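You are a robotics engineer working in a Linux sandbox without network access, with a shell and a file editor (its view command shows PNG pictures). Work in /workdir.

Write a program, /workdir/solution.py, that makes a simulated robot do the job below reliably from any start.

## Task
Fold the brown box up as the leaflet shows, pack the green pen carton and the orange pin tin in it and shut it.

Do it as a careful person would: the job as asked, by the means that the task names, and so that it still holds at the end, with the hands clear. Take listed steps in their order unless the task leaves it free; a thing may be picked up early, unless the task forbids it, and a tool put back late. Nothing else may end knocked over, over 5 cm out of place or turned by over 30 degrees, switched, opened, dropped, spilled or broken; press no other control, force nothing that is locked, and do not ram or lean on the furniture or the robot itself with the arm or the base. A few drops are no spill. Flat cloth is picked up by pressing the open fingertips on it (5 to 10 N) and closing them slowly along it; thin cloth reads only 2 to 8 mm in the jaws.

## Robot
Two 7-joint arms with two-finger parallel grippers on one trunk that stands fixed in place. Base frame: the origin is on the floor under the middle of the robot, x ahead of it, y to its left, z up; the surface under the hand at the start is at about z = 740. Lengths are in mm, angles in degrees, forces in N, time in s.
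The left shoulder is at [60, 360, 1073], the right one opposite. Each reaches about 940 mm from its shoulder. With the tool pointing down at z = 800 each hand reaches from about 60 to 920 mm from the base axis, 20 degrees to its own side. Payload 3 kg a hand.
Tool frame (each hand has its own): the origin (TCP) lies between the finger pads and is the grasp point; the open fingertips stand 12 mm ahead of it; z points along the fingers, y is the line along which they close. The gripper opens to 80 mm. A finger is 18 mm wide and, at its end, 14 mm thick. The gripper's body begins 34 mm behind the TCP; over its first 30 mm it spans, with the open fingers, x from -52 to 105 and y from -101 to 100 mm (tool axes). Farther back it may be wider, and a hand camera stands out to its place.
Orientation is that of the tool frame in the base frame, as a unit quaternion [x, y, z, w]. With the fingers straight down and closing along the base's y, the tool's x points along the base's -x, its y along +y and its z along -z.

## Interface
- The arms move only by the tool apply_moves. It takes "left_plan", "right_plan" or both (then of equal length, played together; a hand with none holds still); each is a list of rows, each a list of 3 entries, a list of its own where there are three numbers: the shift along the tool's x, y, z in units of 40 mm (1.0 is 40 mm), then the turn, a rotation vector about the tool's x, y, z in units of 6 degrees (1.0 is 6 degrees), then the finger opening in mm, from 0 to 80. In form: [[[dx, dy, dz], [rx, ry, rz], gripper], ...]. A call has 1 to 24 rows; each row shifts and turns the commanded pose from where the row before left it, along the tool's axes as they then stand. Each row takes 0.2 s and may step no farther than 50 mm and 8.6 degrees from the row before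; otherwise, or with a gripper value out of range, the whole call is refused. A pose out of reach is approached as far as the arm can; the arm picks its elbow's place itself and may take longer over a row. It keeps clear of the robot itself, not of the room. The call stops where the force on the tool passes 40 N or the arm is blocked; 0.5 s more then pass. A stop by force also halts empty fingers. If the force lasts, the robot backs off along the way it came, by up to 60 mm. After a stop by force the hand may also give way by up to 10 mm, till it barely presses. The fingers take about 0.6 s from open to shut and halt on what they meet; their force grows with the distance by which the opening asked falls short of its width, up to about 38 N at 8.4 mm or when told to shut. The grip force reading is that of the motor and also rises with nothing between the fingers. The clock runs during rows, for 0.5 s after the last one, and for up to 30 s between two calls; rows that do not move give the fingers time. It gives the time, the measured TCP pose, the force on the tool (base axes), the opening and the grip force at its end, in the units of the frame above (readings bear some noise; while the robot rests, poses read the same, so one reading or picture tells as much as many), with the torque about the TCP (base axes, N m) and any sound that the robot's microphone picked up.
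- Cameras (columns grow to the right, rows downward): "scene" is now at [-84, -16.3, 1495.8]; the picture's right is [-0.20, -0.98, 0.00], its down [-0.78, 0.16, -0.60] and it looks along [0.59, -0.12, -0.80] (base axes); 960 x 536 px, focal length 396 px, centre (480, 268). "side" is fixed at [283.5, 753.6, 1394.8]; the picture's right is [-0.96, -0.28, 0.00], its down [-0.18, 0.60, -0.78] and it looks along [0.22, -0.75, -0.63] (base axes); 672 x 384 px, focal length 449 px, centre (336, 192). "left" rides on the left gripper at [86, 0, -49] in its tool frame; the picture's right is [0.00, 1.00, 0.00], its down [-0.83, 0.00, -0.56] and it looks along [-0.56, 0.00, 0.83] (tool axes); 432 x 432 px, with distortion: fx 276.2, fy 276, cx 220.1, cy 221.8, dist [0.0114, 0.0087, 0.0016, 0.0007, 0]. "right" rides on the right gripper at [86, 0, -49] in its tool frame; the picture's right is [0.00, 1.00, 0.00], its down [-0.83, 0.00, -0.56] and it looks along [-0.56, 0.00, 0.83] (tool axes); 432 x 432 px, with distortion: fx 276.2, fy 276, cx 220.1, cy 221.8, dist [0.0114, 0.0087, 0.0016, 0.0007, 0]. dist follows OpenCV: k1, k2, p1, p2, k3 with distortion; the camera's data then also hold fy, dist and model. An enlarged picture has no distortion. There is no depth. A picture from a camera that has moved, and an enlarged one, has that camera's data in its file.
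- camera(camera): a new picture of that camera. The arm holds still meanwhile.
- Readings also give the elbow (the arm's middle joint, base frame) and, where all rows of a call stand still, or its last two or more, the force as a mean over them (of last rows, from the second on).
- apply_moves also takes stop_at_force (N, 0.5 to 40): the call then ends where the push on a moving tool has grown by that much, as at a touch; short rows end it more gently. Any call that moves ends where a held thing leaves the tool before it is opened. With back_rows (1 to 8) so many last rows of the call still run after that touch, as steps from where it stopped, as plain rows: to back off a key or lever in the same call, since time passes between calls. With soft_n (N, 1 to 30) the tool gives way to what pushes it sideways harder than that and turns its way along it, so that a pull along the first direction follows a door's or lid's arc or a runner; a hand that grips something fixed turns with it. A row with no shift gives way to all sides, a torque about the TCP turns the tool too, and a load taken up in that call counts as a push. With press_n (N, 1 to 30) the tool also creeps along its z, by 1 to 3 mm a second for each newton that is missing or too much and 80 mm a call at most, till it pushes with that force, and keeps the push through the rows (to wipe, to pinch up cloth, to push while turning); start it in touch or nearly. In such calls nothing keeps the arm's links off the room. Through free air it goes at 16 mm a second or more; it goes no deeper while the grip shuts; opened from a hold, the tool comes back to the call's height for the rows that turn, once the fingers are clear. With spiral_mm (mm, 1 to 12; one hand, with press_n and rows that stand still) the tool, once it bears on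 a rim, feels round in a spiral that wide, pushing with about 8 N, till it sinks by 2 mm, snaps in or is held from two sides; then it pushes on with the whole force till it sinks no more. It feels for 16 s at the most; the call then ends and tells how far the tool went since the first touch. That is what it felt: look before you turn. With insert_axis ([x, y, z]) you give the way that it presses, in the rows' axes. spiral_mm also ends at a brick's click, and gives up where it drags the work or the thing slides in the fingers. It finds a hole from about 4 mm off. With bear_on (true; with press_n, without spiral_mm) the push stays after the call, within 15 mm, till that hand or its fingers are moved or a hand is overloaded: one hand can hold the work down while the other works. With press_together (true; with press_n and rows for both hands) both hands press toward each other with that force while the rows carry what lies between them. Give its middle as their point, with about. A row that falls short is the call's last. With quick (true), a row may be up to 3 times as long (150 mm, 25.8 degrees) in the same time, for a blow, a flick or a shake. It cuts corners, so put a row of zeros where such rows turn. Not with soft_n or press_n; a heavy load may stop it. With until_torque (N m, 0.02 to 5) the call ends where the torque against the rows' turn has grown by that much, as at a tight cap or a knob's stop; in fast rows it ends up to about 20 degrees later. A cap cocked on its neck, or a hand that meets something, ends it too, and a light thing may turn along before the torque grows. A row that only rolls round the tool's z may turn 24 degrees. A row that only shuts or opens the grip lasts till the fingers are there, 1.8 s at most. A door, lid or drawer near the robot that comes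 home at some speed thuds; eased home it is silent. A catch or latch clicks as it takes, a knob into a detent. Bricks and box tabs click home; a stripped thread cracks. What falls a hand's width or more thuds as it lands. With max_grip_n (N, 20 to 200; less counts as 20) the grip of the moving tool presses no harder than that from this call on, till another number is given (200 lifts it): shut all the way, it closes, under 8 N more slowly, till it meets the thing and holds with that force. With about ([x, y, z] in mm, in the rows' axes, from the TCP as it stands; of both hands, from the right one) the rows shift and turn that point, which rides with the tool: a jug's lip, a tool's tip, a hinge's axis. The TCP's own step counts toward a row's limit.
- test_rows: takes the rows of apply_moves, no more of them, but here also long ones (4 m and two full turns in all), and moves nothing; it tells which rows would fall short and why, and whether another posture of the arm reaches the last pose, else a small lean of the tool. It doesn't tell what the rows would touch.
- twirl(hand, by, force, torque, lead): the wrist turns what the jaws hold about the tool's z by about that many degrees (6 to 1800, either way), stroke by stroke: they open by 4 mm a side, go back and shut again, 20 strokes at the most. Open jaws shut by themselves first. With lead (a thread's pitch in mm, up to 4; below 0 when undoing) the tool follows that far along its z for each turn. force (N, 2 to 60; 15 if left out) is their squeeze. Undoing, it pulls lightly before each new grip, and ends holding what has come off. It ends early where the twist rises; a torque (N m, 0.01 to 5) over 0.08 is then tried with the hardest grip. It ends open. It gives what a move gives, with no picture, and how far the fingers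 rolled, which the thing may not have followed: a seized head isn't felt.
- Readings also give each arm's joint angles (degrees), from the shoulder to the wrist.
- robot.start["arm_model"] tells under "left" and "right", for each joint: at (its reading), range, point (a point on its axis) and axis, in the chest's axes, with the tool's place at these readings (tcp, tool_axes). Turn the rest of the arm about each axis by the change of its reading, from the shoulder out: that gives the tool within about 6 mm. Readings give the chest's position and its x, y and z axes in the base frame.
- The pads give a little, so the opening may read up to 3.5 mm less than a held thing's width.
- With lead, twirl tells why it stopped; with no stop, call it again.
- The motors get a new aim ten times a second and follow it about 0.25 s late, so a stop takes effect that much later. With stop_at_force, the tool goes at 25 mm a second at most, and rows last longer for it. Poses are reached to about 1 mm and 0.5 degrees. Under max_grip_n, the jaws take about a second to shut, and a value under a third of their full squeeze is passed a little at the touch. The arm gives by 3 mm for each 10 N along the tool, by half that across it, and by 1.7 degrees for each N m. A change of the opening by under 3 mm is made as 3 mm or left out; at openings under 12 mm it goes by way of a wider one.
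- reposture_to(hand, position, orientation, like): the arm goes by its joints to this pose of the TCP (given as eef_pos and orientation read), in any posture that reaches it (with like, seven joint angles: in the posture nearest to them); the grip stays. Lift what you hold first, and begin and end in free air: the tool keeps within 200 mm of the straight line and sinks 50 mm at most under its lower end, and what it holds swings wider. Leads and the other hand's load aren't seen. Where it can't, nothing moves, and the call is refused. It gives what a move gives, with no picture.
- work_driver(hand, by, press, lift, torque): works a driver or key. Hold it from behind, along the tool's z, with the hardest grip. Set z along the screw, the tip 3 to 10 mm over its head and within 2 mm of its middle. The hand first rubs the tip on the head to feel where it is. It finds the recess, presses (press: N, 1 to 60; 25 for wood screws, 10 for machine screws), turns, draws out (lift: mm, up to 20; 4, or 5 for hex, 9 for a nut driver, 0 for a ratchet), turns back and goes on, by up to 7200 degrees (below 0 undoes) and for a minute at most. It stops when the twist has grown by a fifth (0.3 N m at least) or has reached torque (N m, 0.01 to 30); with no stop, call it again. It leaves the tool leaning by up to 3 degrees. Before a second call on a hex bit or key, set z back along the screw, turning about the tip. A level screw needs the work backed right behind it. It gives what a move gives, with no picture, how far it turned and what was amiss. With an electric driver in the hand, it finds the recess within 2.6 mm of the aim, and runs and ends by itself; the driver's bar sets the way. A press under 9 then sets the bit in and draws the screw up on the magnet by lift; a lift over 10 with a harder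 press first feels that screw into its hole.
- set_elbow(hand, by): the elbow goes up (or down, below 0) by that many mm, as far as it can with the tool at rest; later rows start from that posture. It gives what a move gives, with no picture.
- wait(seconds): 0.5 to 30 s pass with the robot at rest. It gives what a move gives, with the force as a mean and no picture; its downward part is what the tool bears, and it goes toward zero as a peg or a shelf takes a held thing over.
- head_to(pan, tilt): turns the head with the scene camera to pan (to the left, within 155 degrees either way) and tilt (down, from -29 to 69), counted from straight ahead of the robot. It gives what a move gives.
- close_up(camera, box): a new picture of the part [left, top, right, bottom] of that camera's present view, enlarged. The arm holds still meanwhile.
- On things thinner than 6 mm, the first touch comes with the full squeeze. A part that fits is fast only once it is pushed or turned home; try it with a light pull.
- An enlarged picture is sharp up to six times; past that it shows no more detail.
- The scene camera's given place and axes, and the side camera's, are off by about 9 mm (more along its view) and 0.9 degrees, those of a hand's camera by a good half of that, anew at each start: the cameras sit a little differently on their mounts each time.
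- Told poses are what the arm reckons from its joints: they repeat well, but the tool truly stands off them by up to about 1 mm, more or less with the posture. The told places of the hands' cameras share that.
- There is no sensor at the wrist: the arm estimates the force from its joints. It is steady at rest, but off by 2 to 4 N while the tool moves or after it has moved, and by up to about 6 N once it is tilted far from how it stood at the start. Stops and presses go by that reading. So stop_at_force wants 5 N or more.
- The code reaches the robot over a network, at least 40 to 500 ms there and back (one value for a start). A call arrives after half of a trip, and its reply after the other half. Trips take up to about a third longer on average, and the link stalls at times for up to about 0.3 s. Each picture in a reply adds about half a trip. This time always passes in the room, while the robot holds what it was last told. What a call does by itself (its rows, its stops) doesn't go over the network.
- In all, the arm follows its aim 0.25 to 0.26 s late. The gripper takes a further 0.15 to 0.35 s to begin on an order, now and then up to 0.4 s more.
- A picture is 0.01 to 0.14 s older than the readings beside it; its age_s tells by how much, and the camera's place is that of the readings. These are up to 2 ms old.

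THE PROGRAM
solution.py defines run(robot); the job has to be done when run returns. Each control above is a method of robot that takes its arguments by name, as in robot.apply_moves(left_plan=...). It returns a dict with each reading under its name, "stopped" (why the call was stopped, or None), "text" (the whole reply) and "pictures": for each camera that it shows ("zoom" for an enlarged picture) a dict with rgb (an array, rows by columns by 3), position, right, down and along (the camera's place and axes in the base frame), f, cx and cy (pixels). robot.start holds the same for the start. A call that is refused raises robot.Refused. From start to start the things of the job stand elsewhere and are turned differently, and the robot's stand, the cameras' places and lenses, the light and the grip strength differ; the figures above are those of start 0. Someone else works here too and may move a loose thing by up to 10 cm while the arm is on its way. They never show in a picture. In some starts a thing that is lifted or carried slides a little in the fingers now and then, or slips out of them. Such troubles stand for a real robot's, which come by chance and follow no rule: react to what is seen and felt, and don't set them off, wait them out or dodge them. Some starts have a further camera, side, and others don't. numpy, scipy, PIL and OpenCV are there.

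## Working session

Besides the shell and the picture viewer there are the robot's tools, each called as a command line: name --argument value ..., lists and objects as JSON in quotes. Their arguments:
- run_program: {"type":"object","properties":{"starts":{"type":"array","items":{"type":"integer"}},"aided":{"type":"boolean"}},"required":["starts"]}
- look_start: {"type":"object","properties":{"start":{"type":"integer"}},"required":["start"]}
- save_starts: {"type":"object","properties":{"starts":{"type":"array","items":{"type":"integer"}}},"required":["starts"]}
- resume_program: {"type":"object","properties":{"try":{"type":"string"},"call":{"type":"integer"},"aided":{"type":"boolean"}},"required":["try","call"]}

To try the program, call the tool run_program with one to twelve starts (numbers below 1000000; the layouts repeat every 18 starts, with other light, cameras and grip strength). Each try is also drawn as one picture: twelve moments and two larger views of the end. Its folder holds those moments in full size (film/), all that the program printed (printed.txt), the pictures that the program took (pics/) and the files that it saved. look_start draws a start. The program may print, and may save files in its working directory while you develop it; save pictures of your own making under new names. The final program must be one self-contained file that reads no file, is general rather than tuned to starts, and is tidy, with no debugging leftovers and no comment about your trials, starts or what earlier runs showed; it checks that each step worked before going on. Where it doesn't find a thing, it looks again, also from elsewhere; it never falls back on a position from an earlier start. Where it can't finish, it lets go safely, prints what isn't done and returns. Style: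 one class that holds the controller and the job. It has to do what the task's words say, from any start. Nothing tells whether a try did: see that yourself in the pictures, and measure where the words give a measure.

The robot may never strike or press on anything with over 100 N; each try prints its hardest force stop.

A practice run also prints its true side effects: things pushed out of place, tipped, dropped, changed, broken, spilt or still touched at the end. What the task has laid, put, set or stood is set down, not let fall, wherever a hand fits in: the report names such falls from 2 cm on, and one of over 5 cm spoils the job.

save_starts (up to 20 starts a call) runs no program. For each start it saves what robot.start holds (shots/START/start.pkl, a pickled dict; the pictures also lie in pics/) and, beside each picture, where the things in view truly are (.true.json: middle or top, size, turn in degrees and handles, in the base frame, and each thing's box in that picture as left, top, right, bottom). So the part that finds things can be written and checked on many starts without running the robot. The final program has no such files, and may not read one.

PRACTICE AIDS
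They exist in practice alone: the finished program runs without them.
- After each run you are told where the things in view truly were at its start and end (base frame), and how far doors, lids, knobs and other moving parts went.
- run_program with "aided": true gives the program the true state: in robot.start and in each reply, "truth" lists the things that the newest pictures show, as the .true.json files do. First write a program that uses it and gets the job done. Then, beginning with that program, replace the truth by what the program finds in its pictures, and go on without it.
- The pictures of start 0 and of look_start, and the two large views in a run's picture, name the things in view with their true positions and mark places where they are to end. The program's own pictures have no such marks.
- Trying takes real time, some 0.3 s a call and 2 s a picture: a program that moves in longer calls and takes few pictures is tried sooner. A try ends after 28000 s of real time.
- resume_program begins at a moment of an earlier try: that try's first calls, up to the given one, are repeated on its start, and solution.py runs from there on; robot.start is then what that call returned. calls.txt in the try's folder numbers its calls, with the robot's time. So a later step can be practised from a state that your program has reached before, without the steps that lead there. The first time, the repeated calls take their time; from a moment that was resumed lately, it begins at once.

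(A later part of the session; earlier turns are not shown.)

```bash
cd /workdir && cat dev/conf.py && wc -l src/*.py && awk 'length>120' src/*.py && cat src/e_fold.py
```

```text
VERBOSE=0; SAVE=1
  324 src/a_model.py
  176 src/b_move.py
  249 src/c_see.py
  193 src/d_room.py
  409 src/e_fold.py
 1351 total
    # ------------------------------------------------------------ folding

    def insist(self, what, step, tries=5):
        """Repeats a step until it reports that it worked."""
        for _ in range(tries):
            try:
                if step():
                    return
            except InterruptedError:
                self.withdraw()
        raise RuntimeError(f"{what} failed")

    def stand_back(self, hand):
        """Takes a hand that is over the box to its own end of it, out of the other's way."""
        if hand in self.working:
            self.hop(hand, np.array([0, 290 if hand == "left" else -160, 200]), ACROSS[hand])

    def take_hold(self, hand, position, turn, opening=80, *names):
        """Puts one hand down on the card, then measures the box with the other."""
        place, other = self.place, OTHER[hand]
        self.stand_back(other)
        self.hold(hand, np.array(position, float), turn, opening)
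        self.look(other, *names)
        if shifted(self.place, place) > 10:
            raise InterruptedError("the box has moved")

    def push_edge(self, hand, edge, out, turn, want):
        """Pushes the closed fingers against a flat card's edge till they lag by about so much.

        Returns where they are told to be, and the lag.
        """
        aim, lag = edge + out * THICK, 0.0
        self.hop(hand, aim + out * 5 + 8 * EZ, turn, 0, over=80)
        level = self.touch(hand, 0.3) - 0.1
        if level < -1.5:  # beyond the table's edge: the card gives the height
            self.move(hand, *(self.at(aim + out * shift + 9 * EZ, turn) for shift in (5, -10)), step=8)
            level = max(self.touch(hand, CARD) - 2.1, -1.0)
            self.move(hand, *(self.at(aim + out * shift + 7 * EZ, turn) for shift in (-10, 5)), step=8)
        aim[2] = level
        self.move(hand, self.at(aim + out * 5, turn), step=2)
        for _ in range(3):
            aim = aim - out * min(8, 1.5 * (want - lag))
            self.move(hand, self.at(aim, turn), step=2)
            lag = (self.tip(hand, measured=True)[0] - aim) @ out
            if lag > 0.8 * want:
                break
        return aim, lag

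    def lift(self, hand, name, turn, shift):
        """Raises a flat panel by friction on its edge, far enough for a fingertip to get under it."""
        part = PANELS[name]
        turn = rot(part.axis, -2) @ turn
        aim, lag = self.push_edge(hand, part.hinge + shift * EY + part.out * part.length, part.out, turn, 5.3)
        radius = part.out * (part.length - lag)
        pivot = aim - THICK * part.out - radius
        path = [(pivot + rot(part.axis, angle) @ radius + rot(part.axis, angle / 4) @ part.out * THICK,
                 rot(part.axis, angle / 4) @ turn) for angle in (1.5, 3, 5, *range(8, 49, 4))]
        self.move(hand, *(self.at(*point) for point in path), hold=5)
        position, leaning = path[-1]
        self.move(hand, self.at(position + rot(part.axis, 48) @ part.out * (lag + 5), leaning),
                  self.at([*(aim + part.out * 13)[:2], position[2] + 5], turn), step=8)

    def fold(self, hand, name, top, shift, opening):
        """Bends a raised panel over to an angle and holds it there till the crease has set."""
        part, turn = PANELS[name], ACROSS[hand]
        hinge = part.hinge + shift * EY + CARD / 2 * EZ
        lead = part.out * (THICK if part.out[0] else WIDE / 2)
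        under = np.clip(part.length * ray(self.angle[name] + 3)[2] - 3, 4, 10)

        def arc(angles, grip):
            for angle in angles:
                along, normal = rot(part.axis, angle) @ part.out, rot(part.axis, angle) @ EZ
                edge = hinge + along * (part.length - grip * (angle < 60)) - CARD / 2 * normal
                x, y, z = edge + lead - (under * EZ if angle < 60 else 12 * (EZ if angle < 90 else along))
                yield self.at(np.array([x, y, max(z, 3)]), turn)

        self.hop(hand, hinge + CARD / 2 * EZ + part.out * (part.length + 6) + lead, turn, opening)
        self.move(hand, *arc([*range(6, top, 7), top], 3), step=8)
        self.wait(5)
        self.move(hand, *arc(range(top, int(top * 0.43), -12), 0), step=14)

    def stand_up(self, hand, name, enough, top, turn, shifts=(0, 0), opening=0):
        """Lifts and folds a panel until it stays up by enough; the shifts say where along y the fingers go."""
        for _ in range(2):
            if self.angle[name] < 25:
                self.lift(hand, name, turn, shifts[0])
                self.look(hand, name)
            if 8 < self.angle[name] <= enough:
                self.fold(hand, name, top, shifts[1], opening)
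                self.look(hand, name)
        return self.angle[name] > enough

    def fold_side(self):
        """Folds one more side up: the first where the blank lies, by the hand that has the most room there."""
        flat = [side for side in SIDES if side not in self.standing_sides()]
        if not flat:
            return True
        side, hand = max(product(flat, HANDS if len(flat) > 1 else ["right"]),
                         key=lambda choice: min(self.margin(choice, self.place), 30) + 12 * (choice[1] == "right"))
        self.make_room((side, hand), *((other, "right") for other in flat if other != side), "front")
        name, m = f"{side} side", OUTWARD[hand]
        self.take_hold(OTHER[hand], (-(78 if len(flat) > 1 else 60) * SIDES[side], -95 * m, CARD), ALONG, 80, name)
        return self.stand_up(hand, name, 78, 158, ACROSS[hand], (0, 55 * m))

    def fold_ear(self, hand, side, end):
        """Hooks an ear inward with one finger, then pinches it to its side wall till the crease has set."""
        name, k, m, turn = f"{side} {end} ear", SIDES[side], ENDS[end], ACROSS[hand]

        def at(x, y, opening=70, height=27, turn=turn):
            """The outer finger's pad, x inward from the ear's hinge and y toward the box's middle."""
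            return self.at(np.array([k * (HALF_X - x - opening / 2), m * (78.3 - y), height]), turn)

        if self.angle[name] < 45:
            leaning = rot(EY, 3 * k) @ turn
            tip = 59 * ray(self.angle[name])[2]
            self.hop(hand, np.array([k * (HALF_X + min(7, 25 - tip)), m * 120.3, 17]), leaning, 70)
            hook = ((0, -42), (18, -42), (34, -34), (42, -20), (42, -10))
            self.move(hand, *(at(x, y, 70, 17, leaning) for x, y in hook), step=10)
            self.move(hand, at(20, -40), at(0, -74), step=14)
        else:
            self.hop(hand, np.array([k * (HALF_X - 35), m * 152.3, 27]), turn, 70)
        self.move(hand, *(at(x, y, 56) for x, y in ((-42, -74), (-42, -42), (-26, -5), (-22, 12))), opening=56, step=14)
        self.move(hand, at(-12, 20, 36), opening=36, step=4)
        pinch = 19 if end == "front" else 14
        self.move(hand, at(-2, 24, pinch), opening=pinch, step=4)
        self.wait(4)
        self.move(hand, at(-3, 24, 40), opening=40, step=7)
        self.move(hand, at(-4, 24), opening=70, step=8)
        self.move(hand, at(-12, 24), at(-12, 24, height=85), step=25)
        self.look(hand, name)

    def fold_ears(self, end):
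        """Folds in both ears at the front or the back, while the other hand holds the box."""
        names = [f"{side} {end} ear" for side in SIDES]
        if end == "front":
            self.make_room("front")
            self.take_hold("left", (0, 148, CARD), ALONG, 80, *names)
        else:
            self.make_room("back ears")
            self.take_hold("right", WALL_TOP, ACROSS["right"], 80, *names)
        for side, name in zip(SIDES, names):
            if self.angle[name] < 72:
                self.fold_ear("right" if end == "front" else "left", side, end)
        return all(self.angle[name] >= 72 for name in names)

    def front_stand(self, y, z, tilt, opening, leading=False):
        """The right hand in the plane of the front wall's roll: its outer finger's pad, or its inner finger's back."""
        turn = rot(EX, tilt)
        shift = -(opening / 2 + THICK) if leading else opening / 2
        return self.at(np.array([0, y, z]) + shift * turn @ EY, turn @ ALONG)

    def on_inner_wall(self, wall, curl, radius, opening=0, tilt=24):
        """The right hand's leading fingertip on the inner wall, with the front wall raised and curled so far."""
        slope = wall + curl
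        _, y, z = (np.array([0, -HALF_Y, CARD / 2]) + WALL * ray(180 - wall) + 6.8 * ray(180 - wall - curl / 3)
                   + radius * ray(180 - slope) + CARD / 2 * ray(270 - slope))
        return self.front_stand(y, z + THICK * max(0, ray(slope + tilt - 180)[2]), tilt, opening, leading=True)

    def slope(self):
        """How far the inner wall has turned from lying flat."""
        return self.angle["front wall"] + self.angle["wall top"] + self.angle["inner wall"]

    def lift_front_wall(self):
        """Raises the front wall's three panels by friction on the far edge, which sets the first crease."""
        length = -PANELS["inner wall"].solid[:, 1].min() - HALF_Y
        aim, lag = self.push_edge("right", -(HALF_Y + length) * EY, -EY, rot(EX, -2) @ ALONG, 3.4)
        radius = length - lag
        self.place = np.append(spread(self.place, [(0, aim[1] + THICK + radius + HALF_Y)])[0], self.place[2])

        def at(radius, angle, tilt):
            _, y, z = radius * ray(180 - angle)
            return self.front_stand(y - HALF_Y, aim[2] + z, tilt, 0, leading=True)

        self.move("right", *(at(radius, angle, 0.35 * angle - 2) for angle in (1, 2, 3, 5, *range(8, 45, 4))))
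        self.wait(2)
        self.move("right", at(radius, 36, 11), at(radius + 10, 28, 11), self.front_stand(-215, 25, 5, 0, True), step=12)

    def curl_front_wall(self):
        """Bends the inner wall up with a low, flat push, which sets its own crease, then raises the front wall."""
        self.hop("right", np.array([0, -222, 12]), ALONG, 0, over=25)
        for step, points in ((4, [(-203, 6, 4), (-191, 7, 4), (-190, 13, 4), (-188, 21, 5), (-185, 29, 6)]),
                             (1.2, [(-178, 32, 7), (-168, 32, 8)]),
                             (4, [(-154, 33, 12), (-141, 30, 20), (-133, 23, 24)])):
            self.move("right", *(self.front_stand(y, z, tilt, 0, leading=True) for y, z, tilt in points), step=step)
        self.wait(3)
        self.move("right", *(self.on_inner_wall(wall, curl, 18)
                             for wall, curl in ((8, 103), (20, 90), (35, 80), (50, 76), (65, 74), (80, 72))), step=5)
        self.wait(2)
        self.move("right", *(self.on_inner_wall(wall, 60, 20) for wall in (60, 40, 25)), step=10)

    def roll_front_wall(self):
        """The outer finger holds the curled wall upright; the other sweeps its inner wall down behind the ears."""
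        self.hop("right", np.array([0, -200, 40]), rot(EX, 24) @ ALONG, 50)
        self.move("right", *(self.on_inner_wall(wall, 56, radius, 50, tilt)
                             for wall, radius, tilt in ((25, 20, 24), (45, 22, 33), (65, 24, 42))), step=6, turn=2.5)
        for y, z, tilt, opening in ((-112, 35, 46, 50), (-98, 42, 48, 50), (-86, 44, 45, 50), (-85.5, 42, 30, 46),
                                    (-85.5, 35, 14, 42), (-85, 28, 5, 39), (-84, 26, 0, 35)):
            goal = self.front_stand(y, z, tilt, opening)
            self.move("right", goal, opening=opening, step=3, turn=2.5, hold=1)
            if apart(goal, self.tcp("right"))[0] > 6.5:
                raise InterruptedError("the inner wall has caught on the ears")

    def seat_front_wall(self):
        """Pinches the doubled wall, then bears on it with the palm while the inner finger guides its tabs home."""
        def go(y, z, opening, tilt=0):
            turn = rot(EX, tilt) @ ALONG
            self.move("right", self.at([0, y, z + PALM] + PALM * turn[:, 2], turn),
                      opening=opening, step=1.5, turn=1.5, hold=2)

        for point in ((-70.5, 25, 29), (-74, 25, 22), (-76, 22, 14)):
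            go(*point)
        for _ in range(4):
            go(-78.5, 20, 0)
            if self.now["right_opening"] < 2 * CARD + 1:
                raise InterruptedError("the wall isn't in the fingers")
            for _ in range(3):
                if self.now["right_opening"] > 3 * CARD + 1:  # the tabs stick on the floor; a roll lifts them
                    go(-83, 22, 0, 12)
                    go(-78.5, 22, 0)
            middle, height = self.tip("right", measured=True)[0][1], 10
            go(middle, 20, 13)
            go(middle, height, 13)
            for tilt in (-4.5, -4.5, -4.5, -6, -3):
                go(middle, height, 13, tilt)
                height = np.clip(height - min(4.5, (30 - self.now["right_contact_force"][2]) / 2.5), -3, 10)
            if self.clicks >= 2:
                return self.wait(3)
            go(middle, 20, 13)

    def fold_front_wall(self):
        """Rolls the front wall over the ears, till both of its tabs have clicked into the floor."""
        name = "front wall"
        self.make_room("front")
        self.take_hold("left", (0, 148, CARD), ALONG, 80, name)
        if self.slope() < 40:
            self.lift_front_wall()
            self.curl_front_wall()
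            self.look("right", name)
        if self.slope() < 40:
            return False
        try:
            if self.angle[name] < 80:
                self.roll_front_wall()
            else:
                self.hop("right", np.array([0, -70, 26]), ALONG, 40)
            self.seat_front_wall()
        finally:
            self.grip("right", 80)  # the inner wall may spring up, and would wedge itself between the fingers
        self.look("right", name)
        if self.clicks < 2 or self.angle[name] < 80:
            return False
        self.angle.update(dict.fromkeys(LOCKED_BY_TABS, 90.0))
        return True

    def hold_lid(self, name):
        self.make_room(name)
        self.take_hold("right", *LID_HOLD, name)

    def fold_flap(self):
        """The flap stays short of square, as its spring against the front wall is what keeps the lid shut."""
        self.hold_lid("lid flap")
        return self.stand_up("left", "lid flap", 50, 112, ALONG, opening=50)

    def fold_wing(self, side):
        name = f"{side} lid wing"
        self.hold_lid(name)
        return self.stand_up("left", name, 86, 165, ACROSS["left"], (0, 8))

    def lid_slope(self):
        """How far the lid has turned from lying open; at 180 it is shut."""
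        return self.angle["back wall"] + self.angle["lid"]

    def behind_lid(self, angle, opening):
        """The left hand, leaning back, with the back of its leading finger on the lid near its far edge."""
        if angle <= 60:
            point = 209 * ray(angle) + 15 * LEANING[:, 2]
        else:
            wall = min(angle, 100) - min((angle - 60) / 2, 10)
            point = WALL * ray(wall) + (LID - 14.2) * ray(angle) + CARD / 2 * ray(angle - 90)
        return self.at(point + [0, HALF_Y, CARD / 2] + LEANING[:, 1] * (opening / 2 + THICK), LEANING)

    def come_from_behind(self, goal, opening, distance=60):
        position, turn = self.in_box_frame(goal)
        self.hop("left", position + distance * EY, turn, opening, over=200)
        self.move("left", goal, step=12)

    def fold_back_wall(self):
        """Lifts the lid by its flap, then pushes it upright from behind, while the other hand holds the tray."""
        def on_flap(angle, off=0):
            tilt = angle * 45 / 70 - 10
            return self.at((WALL + LID + min(angle / 4, 3)) * ray(angle) + (14 + off) * ray(90 + tilt)
                           + [0, HALF_Y, CARD / 2], rot(EX, tilt) @ ALONG)

        self.make_room("lid")
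        self.park("left")
        self.look("right", "back wall")
        self.pinch("right", *FRONT_GRIP)
        self.look("left", "back wall")
        if self.angle["back wall"] < 15:
            self.hop("left", np.array([0, 289.7, 90]), ALONG, 56)
            self.move("left", on_flap(0, 50), on_flap(0), step=12)
            self.grip("left", 0)
            self.move("left", *(on_flap(angle) for angle in range(0, 71, 5)), step=18)
            self.wait(3)
            self.move("left", *(on_flap(angle) for angle in range(70, 34, -5)), step=18)
            self.grip("left", 56)
            self.move("left", on_flap(35, 60))
        self.come_from_behind(self.behind_lid(20, 0), 0)
        self.move("left", *(self.behind_lid(angle, 0) for angle in range(25, 111, 5)), step=20)
        self.wait(3)
        self.move("left", *(self.behind_lid(angle, 0) for angle in range(105, 19, -5)), step=20)
        position, turn = self.tip("left")
        self.move("left", self.at(position + 50 * EY, turn))
        self.look("left", "back wall")
        self.park("left")
        self.grip("right", 40)
        return self.angle["back wall"] > 15

    def astride_lid(self, angle):
        """The open left hand with one fingertip rolling on the lid, and the other coming down behind the back wall."""
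        corner = THICK * (angle < 150)
        point = [0, HALF_Y, WALL + CARD / 2] + (66 + corner) * ray(angle) + CARD / 2 * ray(angle - 90)
        return self.at(point + (40 + corner) * LEANING[:, 1], LEANING)

    def on_flap(self, lid, flap, lean, radius=29, off=0):
        """The right hand's fingertips against the flap's outer face."""
        turn = rot(EX, lean) @ ACROSS["right"]
        return self.at([0, HALF_Y - off, WALL + CARD / 2] + LID * ray(lid) + radius * ray(lid + flap)
                       + CARD / 2 * ray(lid + flap - 90) + WIDE / 2 * turn[:, 0], turn)

    def tuck_lid(self):
        """The left hand brings the lid over, while the right holds the tray and then steers the flap in."""
        turn = rot(EX, 45) @ ACROSS["right"]
        self.hold("right", WALL_TOP - WIDE / 2 * turn[:, 0], turn, 60, depth=5, over=100)
        if self.lid_slope() < 60:
            self.come_from_behind(self.behind_lid(20, 80), 80)
            self.move("left", *(self.behind_lid(angle, 80) for angle in range(25, 101, 5)), step=18)
            self.move("left", *(self.astride_lid(angle) for angle in range(115, 144, 4)), step=8)
        else:
            self.come_from_behind(self.astride_lid(141), 80, 230)
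        position, turn = self.tip("right")
        self.move("right", self.at(position + 7 * EZ, turn), self.at(position + [0, -50, 10], turn), step=10)
        self.move("left", *(self.astride_lid(angle) for angle in (147, 150, 153, 156, 159)), step=4)
        if apart(self.aim["left"], self.tcp("left"))[0] > 8:
            raise InterruptedError("the lid has caught")
        self.move("right", self.on_flap(159, 45, 40, off=45), self.on_flap(159, 45, 40, off=15), step=15)
        self.move("right", *(self.on_flap(159, flap, max(25, 53.5 - 0.3 * flap)) for flap in range(45, 109, 9)), step=4)
        self.play({"left": [self.astride_lid(angle) for angle in range(160, 168)],
                   "right": [self.on_flap(160 + i, 108, 25, 29 - i / 2) for i in range(8)]}, step=3)
        position, turn = self.tip("right")
        self.move("right", self.at(position + [0, -12, 2], turn), self.at(position + [0, -60, 20], turn), step=8)

    def shows_carton(self, view):
        return (view.masks[CARTON] & self.silhouette(view)).sum() > 300

    def shut(self):
        """Tucks the lid's flap in behind the front wall and presses the lid home."""
        self.make_room("lid")
        self.stand_back("right")
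        view = self.look("left", "back wall", "lid")
        if self.lid_slope() < 15:
            self.fold_back_wall()
            return False
        front = self.look("right")
        self.fit([view, front])
        if self.lid_slope() < 162 or self.shows_carton(front):
            self.tuck_lid()
        else:
            self.come_from_behind(self.astride_lid(155), 80, 30)
        self.move("left", *(self.astride_lid(angle) for angle in range(168, 183, 2)), step=3)
        self.wait(3)
        position, turn = self.tip("left")
        self.move("left", *(self.at(position + [0, y, z], turn) for y, z in ((2, 2), (5, 13), (19, 30))), step=5)
        self.park("left")
        self.angle.update({"back wall": 89.0, "lid": 91.0, "lid flap": 86.0})
        view = self.look("right", "lid")
        return self.angle["back wall"] > 80 and self.lid_slope() > 172 and not self.shows_carton(view)

    # ------------------------------------------------------------ the job

    def steps(self):
        """The job in the leaflet's order; each step tells whether it worked."""
        steps = [("finding the blank", self.find_blank), ("surveying the table", self.survey)]
        steps += [("folding one side up", self.fold_side), ("folding the other side up", self.fold_side)]
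        steps += [("folding the front ears in", lambda: self.fold_ears("front")),
                  ("rolling the front wall over them", self.fold_front_wall),
                  ("folding the back ears in", lambda: self.fold_ears("back")),
                  ("folding the lid's flap", self.fold_flap)]
        steps += [(f"folding the lid's {side} wing", lambda side=side: self.fold_wing(side)) for side in SIDES]
        steps += [("folding the back wall up", self.fold_back_wall)]
        steps += [(f"packing the {name}", lambda name=name: self.pack(name)) for name in GOODS]
        return steps + [("shutting the lid", self.shut)]

    def run(self):
        steps = self.steps()
        try:
            while steps:
                self.insist(*steps[0])
                steps.pop(0)
            self.park(*HANDS)
            print("The box is folded, packed and shut.")
        except Exception as trouble:  # whatever goes wrong, the hands let go and come clear
            self.withdraw()
            left = "; ".join(what for what, _ in steps) or "moving the hands away"
            print(f"Stopped: {trouble}. Not done: {left}.")


def run(robot):
    BoxJob(robot).run()
```

```bash
cd /workdir && cat src/a_model.py src/b_move.py
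```

```text
"""Folds the brown box as its leaflet shows, packs the pen carton and the pin tin, and shuts it.

Lengths are in mm, angles in degrees. Work on the box is described in the box's own frame: the origin
is on the table under the middle of its floor, y runs from the front wall to the lid and z is up.
A "place" is x, y and yaw on the table. A hand's position is that of the middle between its fingertips.
"""
import re
from contextlib import suppress
from itertools import product
from types import SimpleNamespace

import cv2
import numpy as np
from scipy.ndimage import distance_transform_edt, map_coordinates
from scipy.optimize import least_squares
from scipy.spatial.transform import Rotation

EX, EY, EZ = np.eye(3)
TABLE = 740.0


# ---------------------------------------------------------------- geometry

def rot(axis, angle):
    """The rotation by an angle about an axis; a longer axis turns that many times as far."""
    return cv2.Rodrigues(np.radians(angle) * np.asarray(axis, float))[0]


def pose(position, turn=np.eye(3)):
    result = np.eye(4)
    result[:3, :3], result[:3, 3] = turn, position
    return result


def frame(place, height=0.0):
    """The pose, in the base frame, of what lies at a place on the table."""
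    return pose([place[0], place[1], TABLE + height], rot(EZ, place[2]))


def carried(transform, points):
    return np.asarray(points, float) @ transform[:3, :3].T + transform[:3, 3]


def spread(places, points):
    """The x and y of points, given in a thing's own frame, for each of the thing's places."""
    places, points = np.asarray(places, float)[..., None, :], np.asarray(points, float)
    cos, sin = np.cos(np.radians(places[..., 2])), np.sin(np.radians(places[..., 2]))
    return np.stack([places[..., 0] + cos * points[:, 0] - sin * points[:, 1],
                     places[..., 1] + sin * points[:, 0] + cos * points[:, 1]], -1)


def shifted(a, b):
    """How far a place is from another, with a degree counting as 2 mm."""
    return np.linalg.norm((np.asarray(a) - b) * (1, 1, 2), axis=-1)


def apart(a, b):
    """The distance and the angle between two poses."""
    return (np.linalg.norm(a[:3, 3] - b[:3, 3]),
            np.degrees(Rotation.from_matrix(a[:3, :3].T @ b[:3, :3]).magnitude()))


def between(a, b, share):
    turn = Rotation.from_matrix(a[:3, :3].T @ b[:3, :3]).as_rotvec()
    return pose(a[:3, 3] + share * (b[:3, 3] - a[:3, 3]),
                a[:3, :3] @ Rotation.from_rotvec(share * turn).as_matrix())


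def row(a, b, opening):
    """The row of apply_moves that leads from one pose of the tool to another."""
    shift = np.linalg.inv(a) @ b
    turn = Rotation.from_matrix(shift[:3, :3]).as_rotvec(degrees=True)
    return [(shift[:3, 3] / 40).tolist(), (turn / 6).tolist(), float(opening)]


def ray(angle):
    """The direction that rises by this angle from y toward z."""
    return rot(EX, angle) @ EY


# ---------------------------------------------------------------- the robot

HANDS = ("left", "right")
OTHER = {"left": "right", "right": "left"}
OUTWARD = {"left": 1, "right": -1}
SHOULDER = {hand: np.array([60.0, 360.0 * OUTWARD[hand]]) for hand in HANDS}
REACH = (320, 765)          # from shoulder to wrist, seen from above
SHOULDER_ROOM = 245         # from a wrist to the other arm's shoulder
ELBOW_OUT = np.array([[-126, 40, 121, 160, -44, 53, 32], [-35, 49, 49, 80, -38, 68, 19]])
ELBOW_OUT_AT = (350, 720)   # how far straight ahead of the shoulder these two postures hold the tool
TIP = 12.3                  # from the TCP to the fingertips
PALM = 46.3                 # from the gripper's body to the fingertips
THICK, WIDE = 14.5, 17.5    # a fingertip, along and across the line of closing
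FINGER = np.array([(x, y, z) for x in (-10, 10) for y, z in ((-1, 13), (16, 13), (-1, -26), (32, -26))], float)
ALONG = np.diag([-1.0, 1.0, -1.0])                                       # fingers close along y
ACROSS = {hand: rot(EZ, -90 * OUTWARD[hand]) @ ALONG for hand in HANDS}  # along x, camera outward
LEANING = rot(EX, -30) @ ALONG                                           # the left hand at the lid
PARKED = {hand: pose([400, 540 * OUTWARD[hand], 1060], rot(EZ, -45 * OUTWARD[hand]) @ ALONG)
          for hand in HANDS}


def hand_hull(position, turn, opening):
    """The outermost points of the fingertips, the gripper's body and its camera."""
    points = [(x, y * (opening / 2 + THICK), 0) for x, y in product((-9, 9), (-1, 1))]
    points += [(x, y, -46) for x, y in product((-30, 30), (-101, 101))] + [(-52, 0, -56), (105, 0, -60)]
    return carried(pose(position, turn), points)


# ---------------------------------------------------------------- the box and the goods

def band(half, y0, y1, half_at_end=None):
    """The corners of a strip that is centred on x = 0 and runs from y0 to y1."""
    end = half_at_end or half
    return [(-half, y0), (half, y0), (end, y1), (-end, y1)]


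def panel(parent, hinge, axis, outline):
    """A piece of card that folds up about an axis; points along its rim are kept for finding it."""
    corners = np.array([(x, y, 0.0) for x, y in outline])
    hinge, axis = np.array([*hinge, 0.0]), np.array(axis, float)
    out, rim = np.cross(EZ, axis), []
    for a, b in zip(corners, np.roll(corners, -1, 0)):
        length = np.linalg.norm(b - a)
        along, count = (b - a) / length, max(1, int(length / 6))
        normal = np.cross(along, EZ) * np.sign(np.cross(along, EZ) @ (a - corners.mean(0)))
        rim += [(a + (b - a) * (i + 0.5) / count, along, normal) for i in range(count)]
    return SimpleNamespace(parent=parent, hinge=hinge, axis=axis, out=out, rim=np.array(rim),
                           length=((corners - hinge) @ out).max(),
                           solid=np.vstack([corners - CARD / 2 * EZ, corners + CARD / 2 * EZ]))


CARD = 3.0
WALL = 55.1                 # from hinge to hinge
LID = 153.1
HALF_X, HALF_Y = 91.5, 81.5
WALL_TOP = np.array([0.0, -79.0, 58.3])
LID_HOLD = (np.array([0.0, 156.0, CARD + 2.1]), rot(EX, 14) @ ACROSS["right"], 70)
FRONT_GRIP = (np.array([0.0, -78.5, 17.0]), ALONG, 3 * CARD)
SIDES = {"left": -1, "right": 1}
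ENDS = {"front": -1, "back": 1}
PANELS = {
    "floor": panel(None, (0, 0), EX, band(HALF_X, -HALF_Y, HALF_Y)),
    "front wall": panel("floor", (0, -HALF_Y), -EX, band(93, -HALF_Y, -136.6)),
    "wall top": panel("front wall", (0, -136.6), -EX, band(89, -136.6, -143.4)),
    "inner wall": panel("wall top", (0, -143.4), -EX, band(89, -143.4, -196.3, 86.3)),
    "back wall": panel("floor", (0, HALF_Y), EX, band(HALF_X, HALF_Y, 136.6)),
    "lid": panel("back wall", (0, 136.6), EX, band(87, 136.6, 289.7)),
    "lid flap": panel("lid", (0, 289.7), EX, band(82.3, 289.7, 335.5, 70.8)),
}
EAR = np.array([(94.5, 78.3), (144.8, 78.3), (144.8, 117.5), (135, 137.8), (94.5, 137.8)])
WING = np.array([(87, 141.5), (100, 145.3), (110.5, 154), (120, 166), (134.3, 193.5), (134.3, 263.4), (87, 282.5)])
for _side, _k in SIDES.items():
    PANELS[f"{_side} side"] = panel("floor", (_k * HALF_X, 0), -_k * EY, [
        (_k * HALF_X, -78.3), (_k * 146.7, -78.3), (_k * 146.7, 78.3), (_k * HALF_X, 78.3)])
    PANELS[f"{_side} lid wing"] = panel("lid", (_k * 87, 232), -_k * EY, WING * (_k, 1))
    for _end, _m in ENDS.items():
        PANELS[f"{_side} {_end} ear"] = panel(f"{_side} side", (0, _m * 78.3), _m * EX, EAR * (_k, _m))
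LOCKED_BY_TABS = ["front wall", "wall top", "inner wall", "left side", "right side", "left front ear",
                  "right front ear"]


def hangs_on(name, names):
    return name is not None and (name in names or hangs_on(PANELS[name].parent, names))


def panel_frames(place, angles):
    """For each panel, the transform from its place in the flat blank to the base frame."""
    frames = {"floor": frame(place, CARD / 2)}
    for name, angle in angles.items():
        part = PANELS[name]
        turn = rot(part.axis, angle)
        frames[name] = frames[part.parent] @ pose(part.hinge - turn @ part.hinge, turn)
    return frames


def bendings(name):
    """The angles that a panel may have once it was worked on, with those of the panels that bend along with it."""
    if name.endswith("side"):  # folding a side far over bends its ears outward
        ears = [name.replace("side", f"{end} ear") for end in ENDS]
        return [{name: angle, **dict.fromkeys(ears, bend * (angle > 60))}
                for angle, bend in product(range(0, 112, 3), (-10, -20, -30))]
    if name == "front wall":
        return [{name: wall, "wall top": 0.25 * curl, "inner wall": 0.75 * curl}
                for wall, curl in product(range(0, 91, 3), range(0, 181, 6))]
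    if name == "lid":
        return [{"back wall": wall, name: lid}
                for wall, lid in product(range(0, 91, 5), range(0, 96, 5)) if lid < wall + 20]
    return [{name: angle} for angle in range(-42 if "ear" in name else 0, 91 if "wall" in name else 136, 3)]


def good(width, outline):
    """A flat thing to pack: its width in the fingers and its outline."""
    return SimpleNamespace(width=width, outline=np.array(outline, float),
                           solid=np.array([(x, y, z) for x, y in outline for z in (0, 18)], float))


CARTON, TIN = "green pen carton", "orange pin tin"
GOODS = {CARTON: good(42, list(product((-70, -35, 0, 35, 70), (-21, 21)))),
         TIN: good(54, [(rot(EZ, angle) @ EX)[:2] * 27 for angle in range(0, 360, 15)])}
GRASP_HEIGHT = 7.0


def station(outline, support, *stands):
    """The room that a step takes: the card's outline, what must rest on the table, the hands' farthest stands."""
    hull = np.vstack([hand_hull(position, turn, opening) for _, position, turn, opening in stands])
    corners = np.array(outline, float)
    rim = np.vstack([np.linspace(a, b, 5)[:-1] for a, b in zip(corners, np.roll(corners, -1, 0))])
    return SimpleNamespace(points=np.vstack([np.c_[rim, np.zeros(len(rim))], hull]), outline=corners,
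                           support=np.array(support),
                           wrists=[(hand, position - 220 * turn[:, 2]) for hand, position, turn, _ in stands])


FLAT = [(-88, -200), (88, -200), (147, -138), (147, 138), (135, 264), (71, 336),
        (-71, 336), (-135, 264), (-147, 138), (-147, -138)]
TRAY = [(-94, -84), (94, -84), (135, 190), (135, 264), (71, 336), (-71, 336), (-135, 264), (-135, 190)]
STATIONS = {
    **{(side, hand): station(FLAT, band(70, -110, 150), (OTHER[hand], (-60 * k, -95 * m, 3), ALONG, 80),
                             (hand, (135 * k, 0, 42), rot(EY, -12 * k) @ ACROSS[hand], 0),
                             *((hand, (170 * k, y * m, 0), ACROSS[hand], 0) for y in (0, 55)))
       for side, k in SIDES.items() for hand, m in OUTWARD.items()},
    "front": station(FLAT, band(70, -170, 200), ("left", (0, 148, 3), ALONG, 80), ("right", (0, -245, 3), ALONG, 44),
                     *(("right", (99 * k, -152, 17), ACROSS["right"], 70) for k in SIDES.values())),
    "back ears": station(TRAY, band(80, -85, 85), ("right", WALL_TOP, ACROSS["right"], 80),
                         *(("left", (99 * k, 152, 17), ACROSS["left"], 70) for k in SIDES.values())),
    "lid flap": station(TRAY, band(70, -85, 200), ("right", *LID_HOLD),
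                        ("left", (0, 356, 0), ALONG, 0)),
    **{f"{side} lid wing": station(TRAY, band(70, -85, 200), ("right", *LID_HOLD),
                                   ("left", (158 * k, 236, 0), ACROSS["left"], 0)) for side, k in SIDES.items()},
    "lid": station(TRAY, band(85, -82, 82), ("right", (0, -78, 28), ALONG, 40),
                   ("right", WALL_TOP, rot(EX, 45) @ ACROSS["right"], 60),
                   ("left", (0, 380, 50), LEANING, 0), ("left", (0, 45, 60), ALONG, 80)),
}
ORDER = ["front", "back ears", "lid flap", "left lid wing", "right lid wing", "lid"]


# ---------------------------------------------------------------- pictures and the map of the table

def develop(camera, picture):
    """A picture without distortion, sorted by how its colours differ from the table's green.

    A pixel's vote is 1 for card, -1 for the table and a little below 0 for anything else.
    """
    lens = np.array([[picture["f"], 0, picture["cx"]], [0, picture.get("fy", picture["f"]), picture["cy"]], [0, 0, 1]])
    rgb = picture["rgb"]
    if "dist" in picture:
        rgb = cv2.undistort(rgb, lens, np.asarray(picture["dist"], float))
    red, green, blue = np.log(cv2.GaussianBlur(rgb.astype(np.float32), (0, 0), 0.7) + 4).transpose(2, 0, 1)
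    warm, cold, lit = red - green, blue - green, red > np.log(30)
    greenish = (warm < -0.06) & (warm > -0.33) & (cold < -0.03) & (green > np.log(70))
    warm -= np.median(np.append(warm[greenish], [-0.16] * 300))
    cold -= np.median(np.append(cold[greenish], [-0.14] * 300))
    tin = (warm > 0.58) & (cold < -0.38) & (red > np.log(55))
    card = (warm > 0.2) & (warm - cold > 0.3) & lit & ~tin
    table = (abs(warm) < 0.12) & (abs(cold) < 0.11) & lit
    carton = (warm < -0.22) & (cold < -0.05) & (green > np.log(35))
    axes = np.array([picture["right"], picture["down"], picture["along"]]).T
    return SimpleNamespace(camera=camera, lens=lens, pose=pose(picture["position"], axes), light=green,
                           brown=warm - cold / 2, card=card, table=table, masks={CARTON: carton, TIN: tin},
                           vote=np.where(card, 1, np.where(table, -1, -0.25)).astype(np.float32))


def sample(image, pixels):
    return map_coordinates(image, [pixels[..., 1], pixels[..., 0]], order=1, mode="nearest", output=float)


def paint(canvas, points):
    """Fills the convex hull of these pixels."""
    cv2.fillConvexPoly(canvas, cv2.convexHull((np.clip(points, -3000, 3000) * 16).astype(np.int32)), 1, shift=4)
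    return canvas


def card_edges(view, pixels, normals, reach):
    """How far out along each normal the card's edge lies, and where there is one within reach."""
    steps = np.arange(-reach - 3, reach + 3.1, 0.5)
    line = pixels[:, None] + steps[:, None] * normals[:, None]
    brown = sample(view.brown, line)
    plausible = (sample(view.card, line)[:, :-12] > 0.5) & (brown[:, :-12] - brown[:, 12:] > 0.17)
    fall = (brown[:, 4:-8] - brown[:, 8:-4]) * plausible * (1 - 0.3 * (steps[6:-6] / reach) ** 2)
    best = fall.argmax(1)
    window = np.take_along_axis(brown, best[:, None] + np.arange(13), 1)
    inner, outer = window[:, :2].mean(1, keepdims=True), window[:, -2:].mean(1, keepdims=True)
    share = np.clip((window - outer) / np.maximum(inner - outer, 0.05), 0, 1)
    return steps[best] + (share.sum(1) - 0.5) / 2, fall.max(1) > 0.07


CELL = 3.0
MAP_CORNER = np.array([120.0, -560.0])
MAP_POINTS = MAP_CORNER + CELL * np.stack(np.meshgrid(np.arange(310), np.arange(470)), -1)
PLACES = np.array(list(product(range(270, 721, 10), range(-240, 361, 10), range(-30, 31, 6))), float)
NEARBY = np.array(list(product(range(-40, 41, 4), range(-40, 41, 4), np.arange(-6, 6.1, 1.5))))


def cells(points):
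    return (np.asarray(points)[..., :2] - MAP_CORNER) / CELL


def empty_map():
    return np.zeros(MAP_POINTS.shape[:2], np.uint8)


def distance_to(mask):
    """For each cell of the map, the distance to the marked area; below zero within it."""
    mask = mask.astype(bool)
    return CELL * (distance_transform_edt(~mask) - distance_transform_edt(mask))


def least(distances, places, points):
    """For each place of a thing, the least value of a distance map at the thing's points."""
    return sample(distances, cells(spread(places, points))).min(-1)


def reach_margin(hand, wrists, farthest=REACH[1]):
    """How far a wrist, at each of these points, is within its arm's easy reach."""
    distance = np.linalg.norm(wrists - SHOULDER[hand], axis=-1)
    across = np.linalg.norm(wrists - SHOULDER[OTHER[hand]], axis=-1)
    return np.min([distance - REACH[0], farthest - distance, across - SHOULDER_ROOM], 0)


def arm_margin(hand, wrists, points):
    """How well the other arm's wrist, at these points, keeps clear of the bulge at the end of this forearm."""
    back = SHOULDER[hand] - wrists
    length = np.linalg.norm(back, axis=-1, keepdims=True)
    inward = OUTWARD[hand] * back[..., ::-1] * (-1, 1)
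    return np.linalg.norm(wrists + (111 * back + 0.2 * (length - 600) * inward) / length - points, axis=-1) - 106

class BoxJob:
    """The controller and the job.

    A move that is stopped raises InterruptedError, upon which the step is tried afresh from what is
    then seen. RuntimeError ends the job.
    """

    def __init__(self, robot):
        self.robot = robot
        self.now = robot.start
        self.aim = {hand: self.tcp(hand) for hand in HANDS}
        self.opening = dict.fromkeys(HANDS, 80.0)
        self.working = set()
        self.carrying = False
        self.clicks = 0
        self.mount = {camera: np.zeros(6) for camera in ("scene", *HANDS)}
        self.place = np.zeros(3)
        self.angle = {name: 0.0 for name in PANELS if name != "floor"}
        self.goods = {}
        self.clear = self.support = self.station = None
        self.dead_ends = []

    # ------------------------------------------------------------ moving

    def call(self, control, **arguments):
        reply = getattr(self.robot, control)(**arguments)
        self.now = {**self.now, **reply}
        self.clicks += reply["text"].count("click")
        return reply

    def wait(self, seconds):
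        self.call("wait", seconds=seconds)

    def tcp(self, hand):
        return pose(self.now[f"{hand}_eef_pos"], Rotation.from_quat(self.now[f"{hand}_orientation"]).as_matrix())

    def at(self, position, turn, place=None):
        """The TCP's pose that has the fingertips at a position in the box's frame, or in that of a place."""
        return frame(self.place if place is None else place) @ pose(position - TIP * turn[:, 2], turn)

    def in_box_frame(self, tcp):
        """The fingertips' position in the box's frame, and the hand's turn, for a pose of the TCP."""
        tool = np.linalg.inv(frame(self.place)) @ tcp
        return tool[:3, 3] + TIP * tool[:3, 2], tool[:3, :3]

    def tip(self, hand, measured=False):
        """Where in the box's frame the fingertips are told to be, or are, and how the hand is turned."""
        return self.in_box_frame(self.tcp(hand) if measured else self.aim[hand])

    def send(self, marks, feel):
        """Plays one row for each of these poses. Returns how many were done, and why no more."""
        for first in range(0, len(next(iter(marks.values()))), 24):
            arguments = {"stop_at_force": feel} if feel else {}
            for hand, poses in marks.items():
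                poses = [self.aim[hand], *poses[first:first + 24]]
                arguments[f"{hand}_plan"] = [row(a, b, self.opening[hand]) for a, b in zip(poses, poses[1:])]
                self.aim[hand] = poses[-1]
            reply = self.call("apply_moves", **arguments)
            if reply["stopped"]:
                self.aim = {hand: self.tcp(hand) for hand in HANDS}
                return first + int(re.search(r"row (\d+)|$", reply["stopped"])[1] or 1) - 1, reply["stopped"]
            for hand in marks:
                if f"{hand} hand out of reach" in reply["text"] and apart(self.aim[hand], self.tcp(hand))[0] > 8:
                    goal, self.aim[hand] = self.aim[hand], self.tcp(hand)
                    if goal[2, 3] < TABLE + 120:
                        self.dead_ends.append((self.station, self.place))
                        return first, f"the {hand} hand falls short"
        return 0, None

    def play(self, paths, step=30.0, turn=7.0, hold=0, feel=None):
        """Moves hands through their poses together; with feel (N), tells whether a touch ended it.

        The move goes on after card has slid between the fingers, which is reported as a thing let go.
        A slow move also goes on after a jolt or two, as card that snaps over gives them.
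        """
        jolts = 2 if step <= 8 else 0
        for _ in range(8):
            aims, marks = dict(self.aim), {hand: [self.aim[hand]] for hand in paths}
            for goals in zip(*paths.values()):
                legs = [(marks[hand][-1], goal) for hand, goal in zip(paths, goals)]
                count = int(np.ceil(max(1, np.max([np.divide(apart(*leg), (step, turn)) for leg in legs]) - 1e-6)))
                for hand, leg in zip(paths, legs):
                    marks[hand] += [between(*leg, (i + 1) / count) for i in range(count)]
            marks = {hand: poses[1:] + poses[-1:] * hold for hand, poses in marks.items()}
            done, stopped = self.send(marks, feel)
            if not stopped or (feel and "force" in stopped):
                return bool(stopped)
            if jolts and "force" in stopped:
                jolts, done = jolts - 1, max(0, done - 2)
            elif self.carrying or "held thing" not in stopped:
                break
            count = len(next(iter(marks.values())))
            paths, hold = {hand: marks.get(hand, [aims[hand]] * count)[done:] for hand in HANDS}, 0
        raise InterruptedError(stopped)

    def move(self, hand, *poses, opening=None, **how):
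        """Moves one hand through these poses; step and turn are its pace for each row."""
        if opening is not None:
            self.opening[hand] = opening
        return self.play({hand: poses or [self.aim[hand]]}, **how)

    def grip(self, hand, opening):
        opens = opening > self.opening[hand]
        self.move(hand, opening=opening, hold=4)
        if opens:
            self.aim[hand] = self.tcp(hand)

    def rise(self, hand, height=90.0):
        position, turn = self.tip(hand)
        if position[2] < height - 1:
            self.move(hand, self.at([*position[:2], height], turn), step=25)
        if apart(self.aim[hand], self.tcp(hand))[0] > 2.5:
            self.aim[hand] = self.tcp(hand)

    def hop(self, hand, position, turn, opening=None, over=85.0, place=None):
        """Up, across and down to a position. A hand that comes from its parking place sets its elbow out."""
        if hand not in self.working:
            above = self.at([*position[:2], max(position[2], 250)], turn, place)
            self.move(hand, above, step=45, turn=8.5)
            self.set_elbow(hand, above)
            self.working.add(hand)
        self.rise(hand, over)
        self.move(hand, self.at([*position[:2], max(position[2], over)], turn, place), self.at(position, turn, place),
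                  opening=opening, step=40, turn=8.5)

    def set_elbow(self, hand, goal):
        """Takes the posture with the elbow outward, which leaves the other arm the most room."""
        x, y = goal[:2, 3] - SHOULDER[hand]
        bearing = -OUTWARD[hand] * np.degrees(np.arctan2(y, x))
        yaw = -OUTWARD[hand] * np.degrees(np.arctan2(-goal[1, 0], -goal[0, 0]))
        joints = np.array([np.interp(np.hypot(x, y), ELBOW_OUT_AT, ends) for ends in ELBOW_OUT.T])
        joints[[0, 6]] += bearing, bearing - yaw
        with suppress(self.robot.Refused):
            self.call("reposture_to", hand=hand, position=goal[:3, 3].tolist(), like=joints.tolist(),
                      orientation=Rotation.from_matrix(goal[:3, :3]).as_quat().tolist())
        self.aim[hand] = self.tcp(hand)

    def park(self, *hands):
        hands = [hand for hand in hands if apart(self.aim[hand], PARKED[hand])[0] > 20]
        for hand in hands:
            if self.now[f"{hand}_opening"] > self.opening[hand] + 2:
                self.grip(hand, min(80, self.now[f"{hand}_opening"] + 30))
            self.rise(hand, 200)
            self.working.discard(hand)
        if hands:
            self.play({hand: [PARKED[hand]] for hand in hands}, step=45, turn=8.5)

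    def withdraw(self):
        """Lets go, and draws both hands back along their fingers and away."""
        for hand in sorted(self.working, reverse=True):
            with suppress(InterruptedError):
                self.grip(hand, min(80, max(self.opening[hand], self.now[f"{hand}_opening"] + 16)))
            with suppress(InterruptedError):
                self.move(hand, self.aim[hand] @ pose([0, 0, -35]), step=12)
                self.grip(hand, 80)
                self.move(hand, self.aim[hand] @ pose([0, 0, -25]), step=12)
        for hand in HANDS:
            with suppress(InterruptedError):
                self.park(hand)

    def touch(self, hand, height):
        """Lowers the fingertips onto what is expected at this height, and tells where they meet it."""
        position, turn = self.tip(hand)
        depths = (4, 2.8, 1.7, 0.7, -0.3, -1.3, -2.3)
        self.move(hand, *(self.at([*position[:2], height + depth], turn) for depth in depths), step=8)
        level = self.tip(hand, measured=True)[0][2]
        if level > height + 5:
            raise InterruptedError("the fingers can't get down")
        return level

    def hold(self, hand, position, turn, opening=80, depth=6.5, over=85.0):
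        """Holds the card down with the fingertips, by aiming this far below the touch."""
        self.hop(hand, position + 10 * EZ, turn, opening, over)
        self.move(hand, self.at([*position[:2], self.touch(hand, position[2]) - depth], turn), step=1.2)
```

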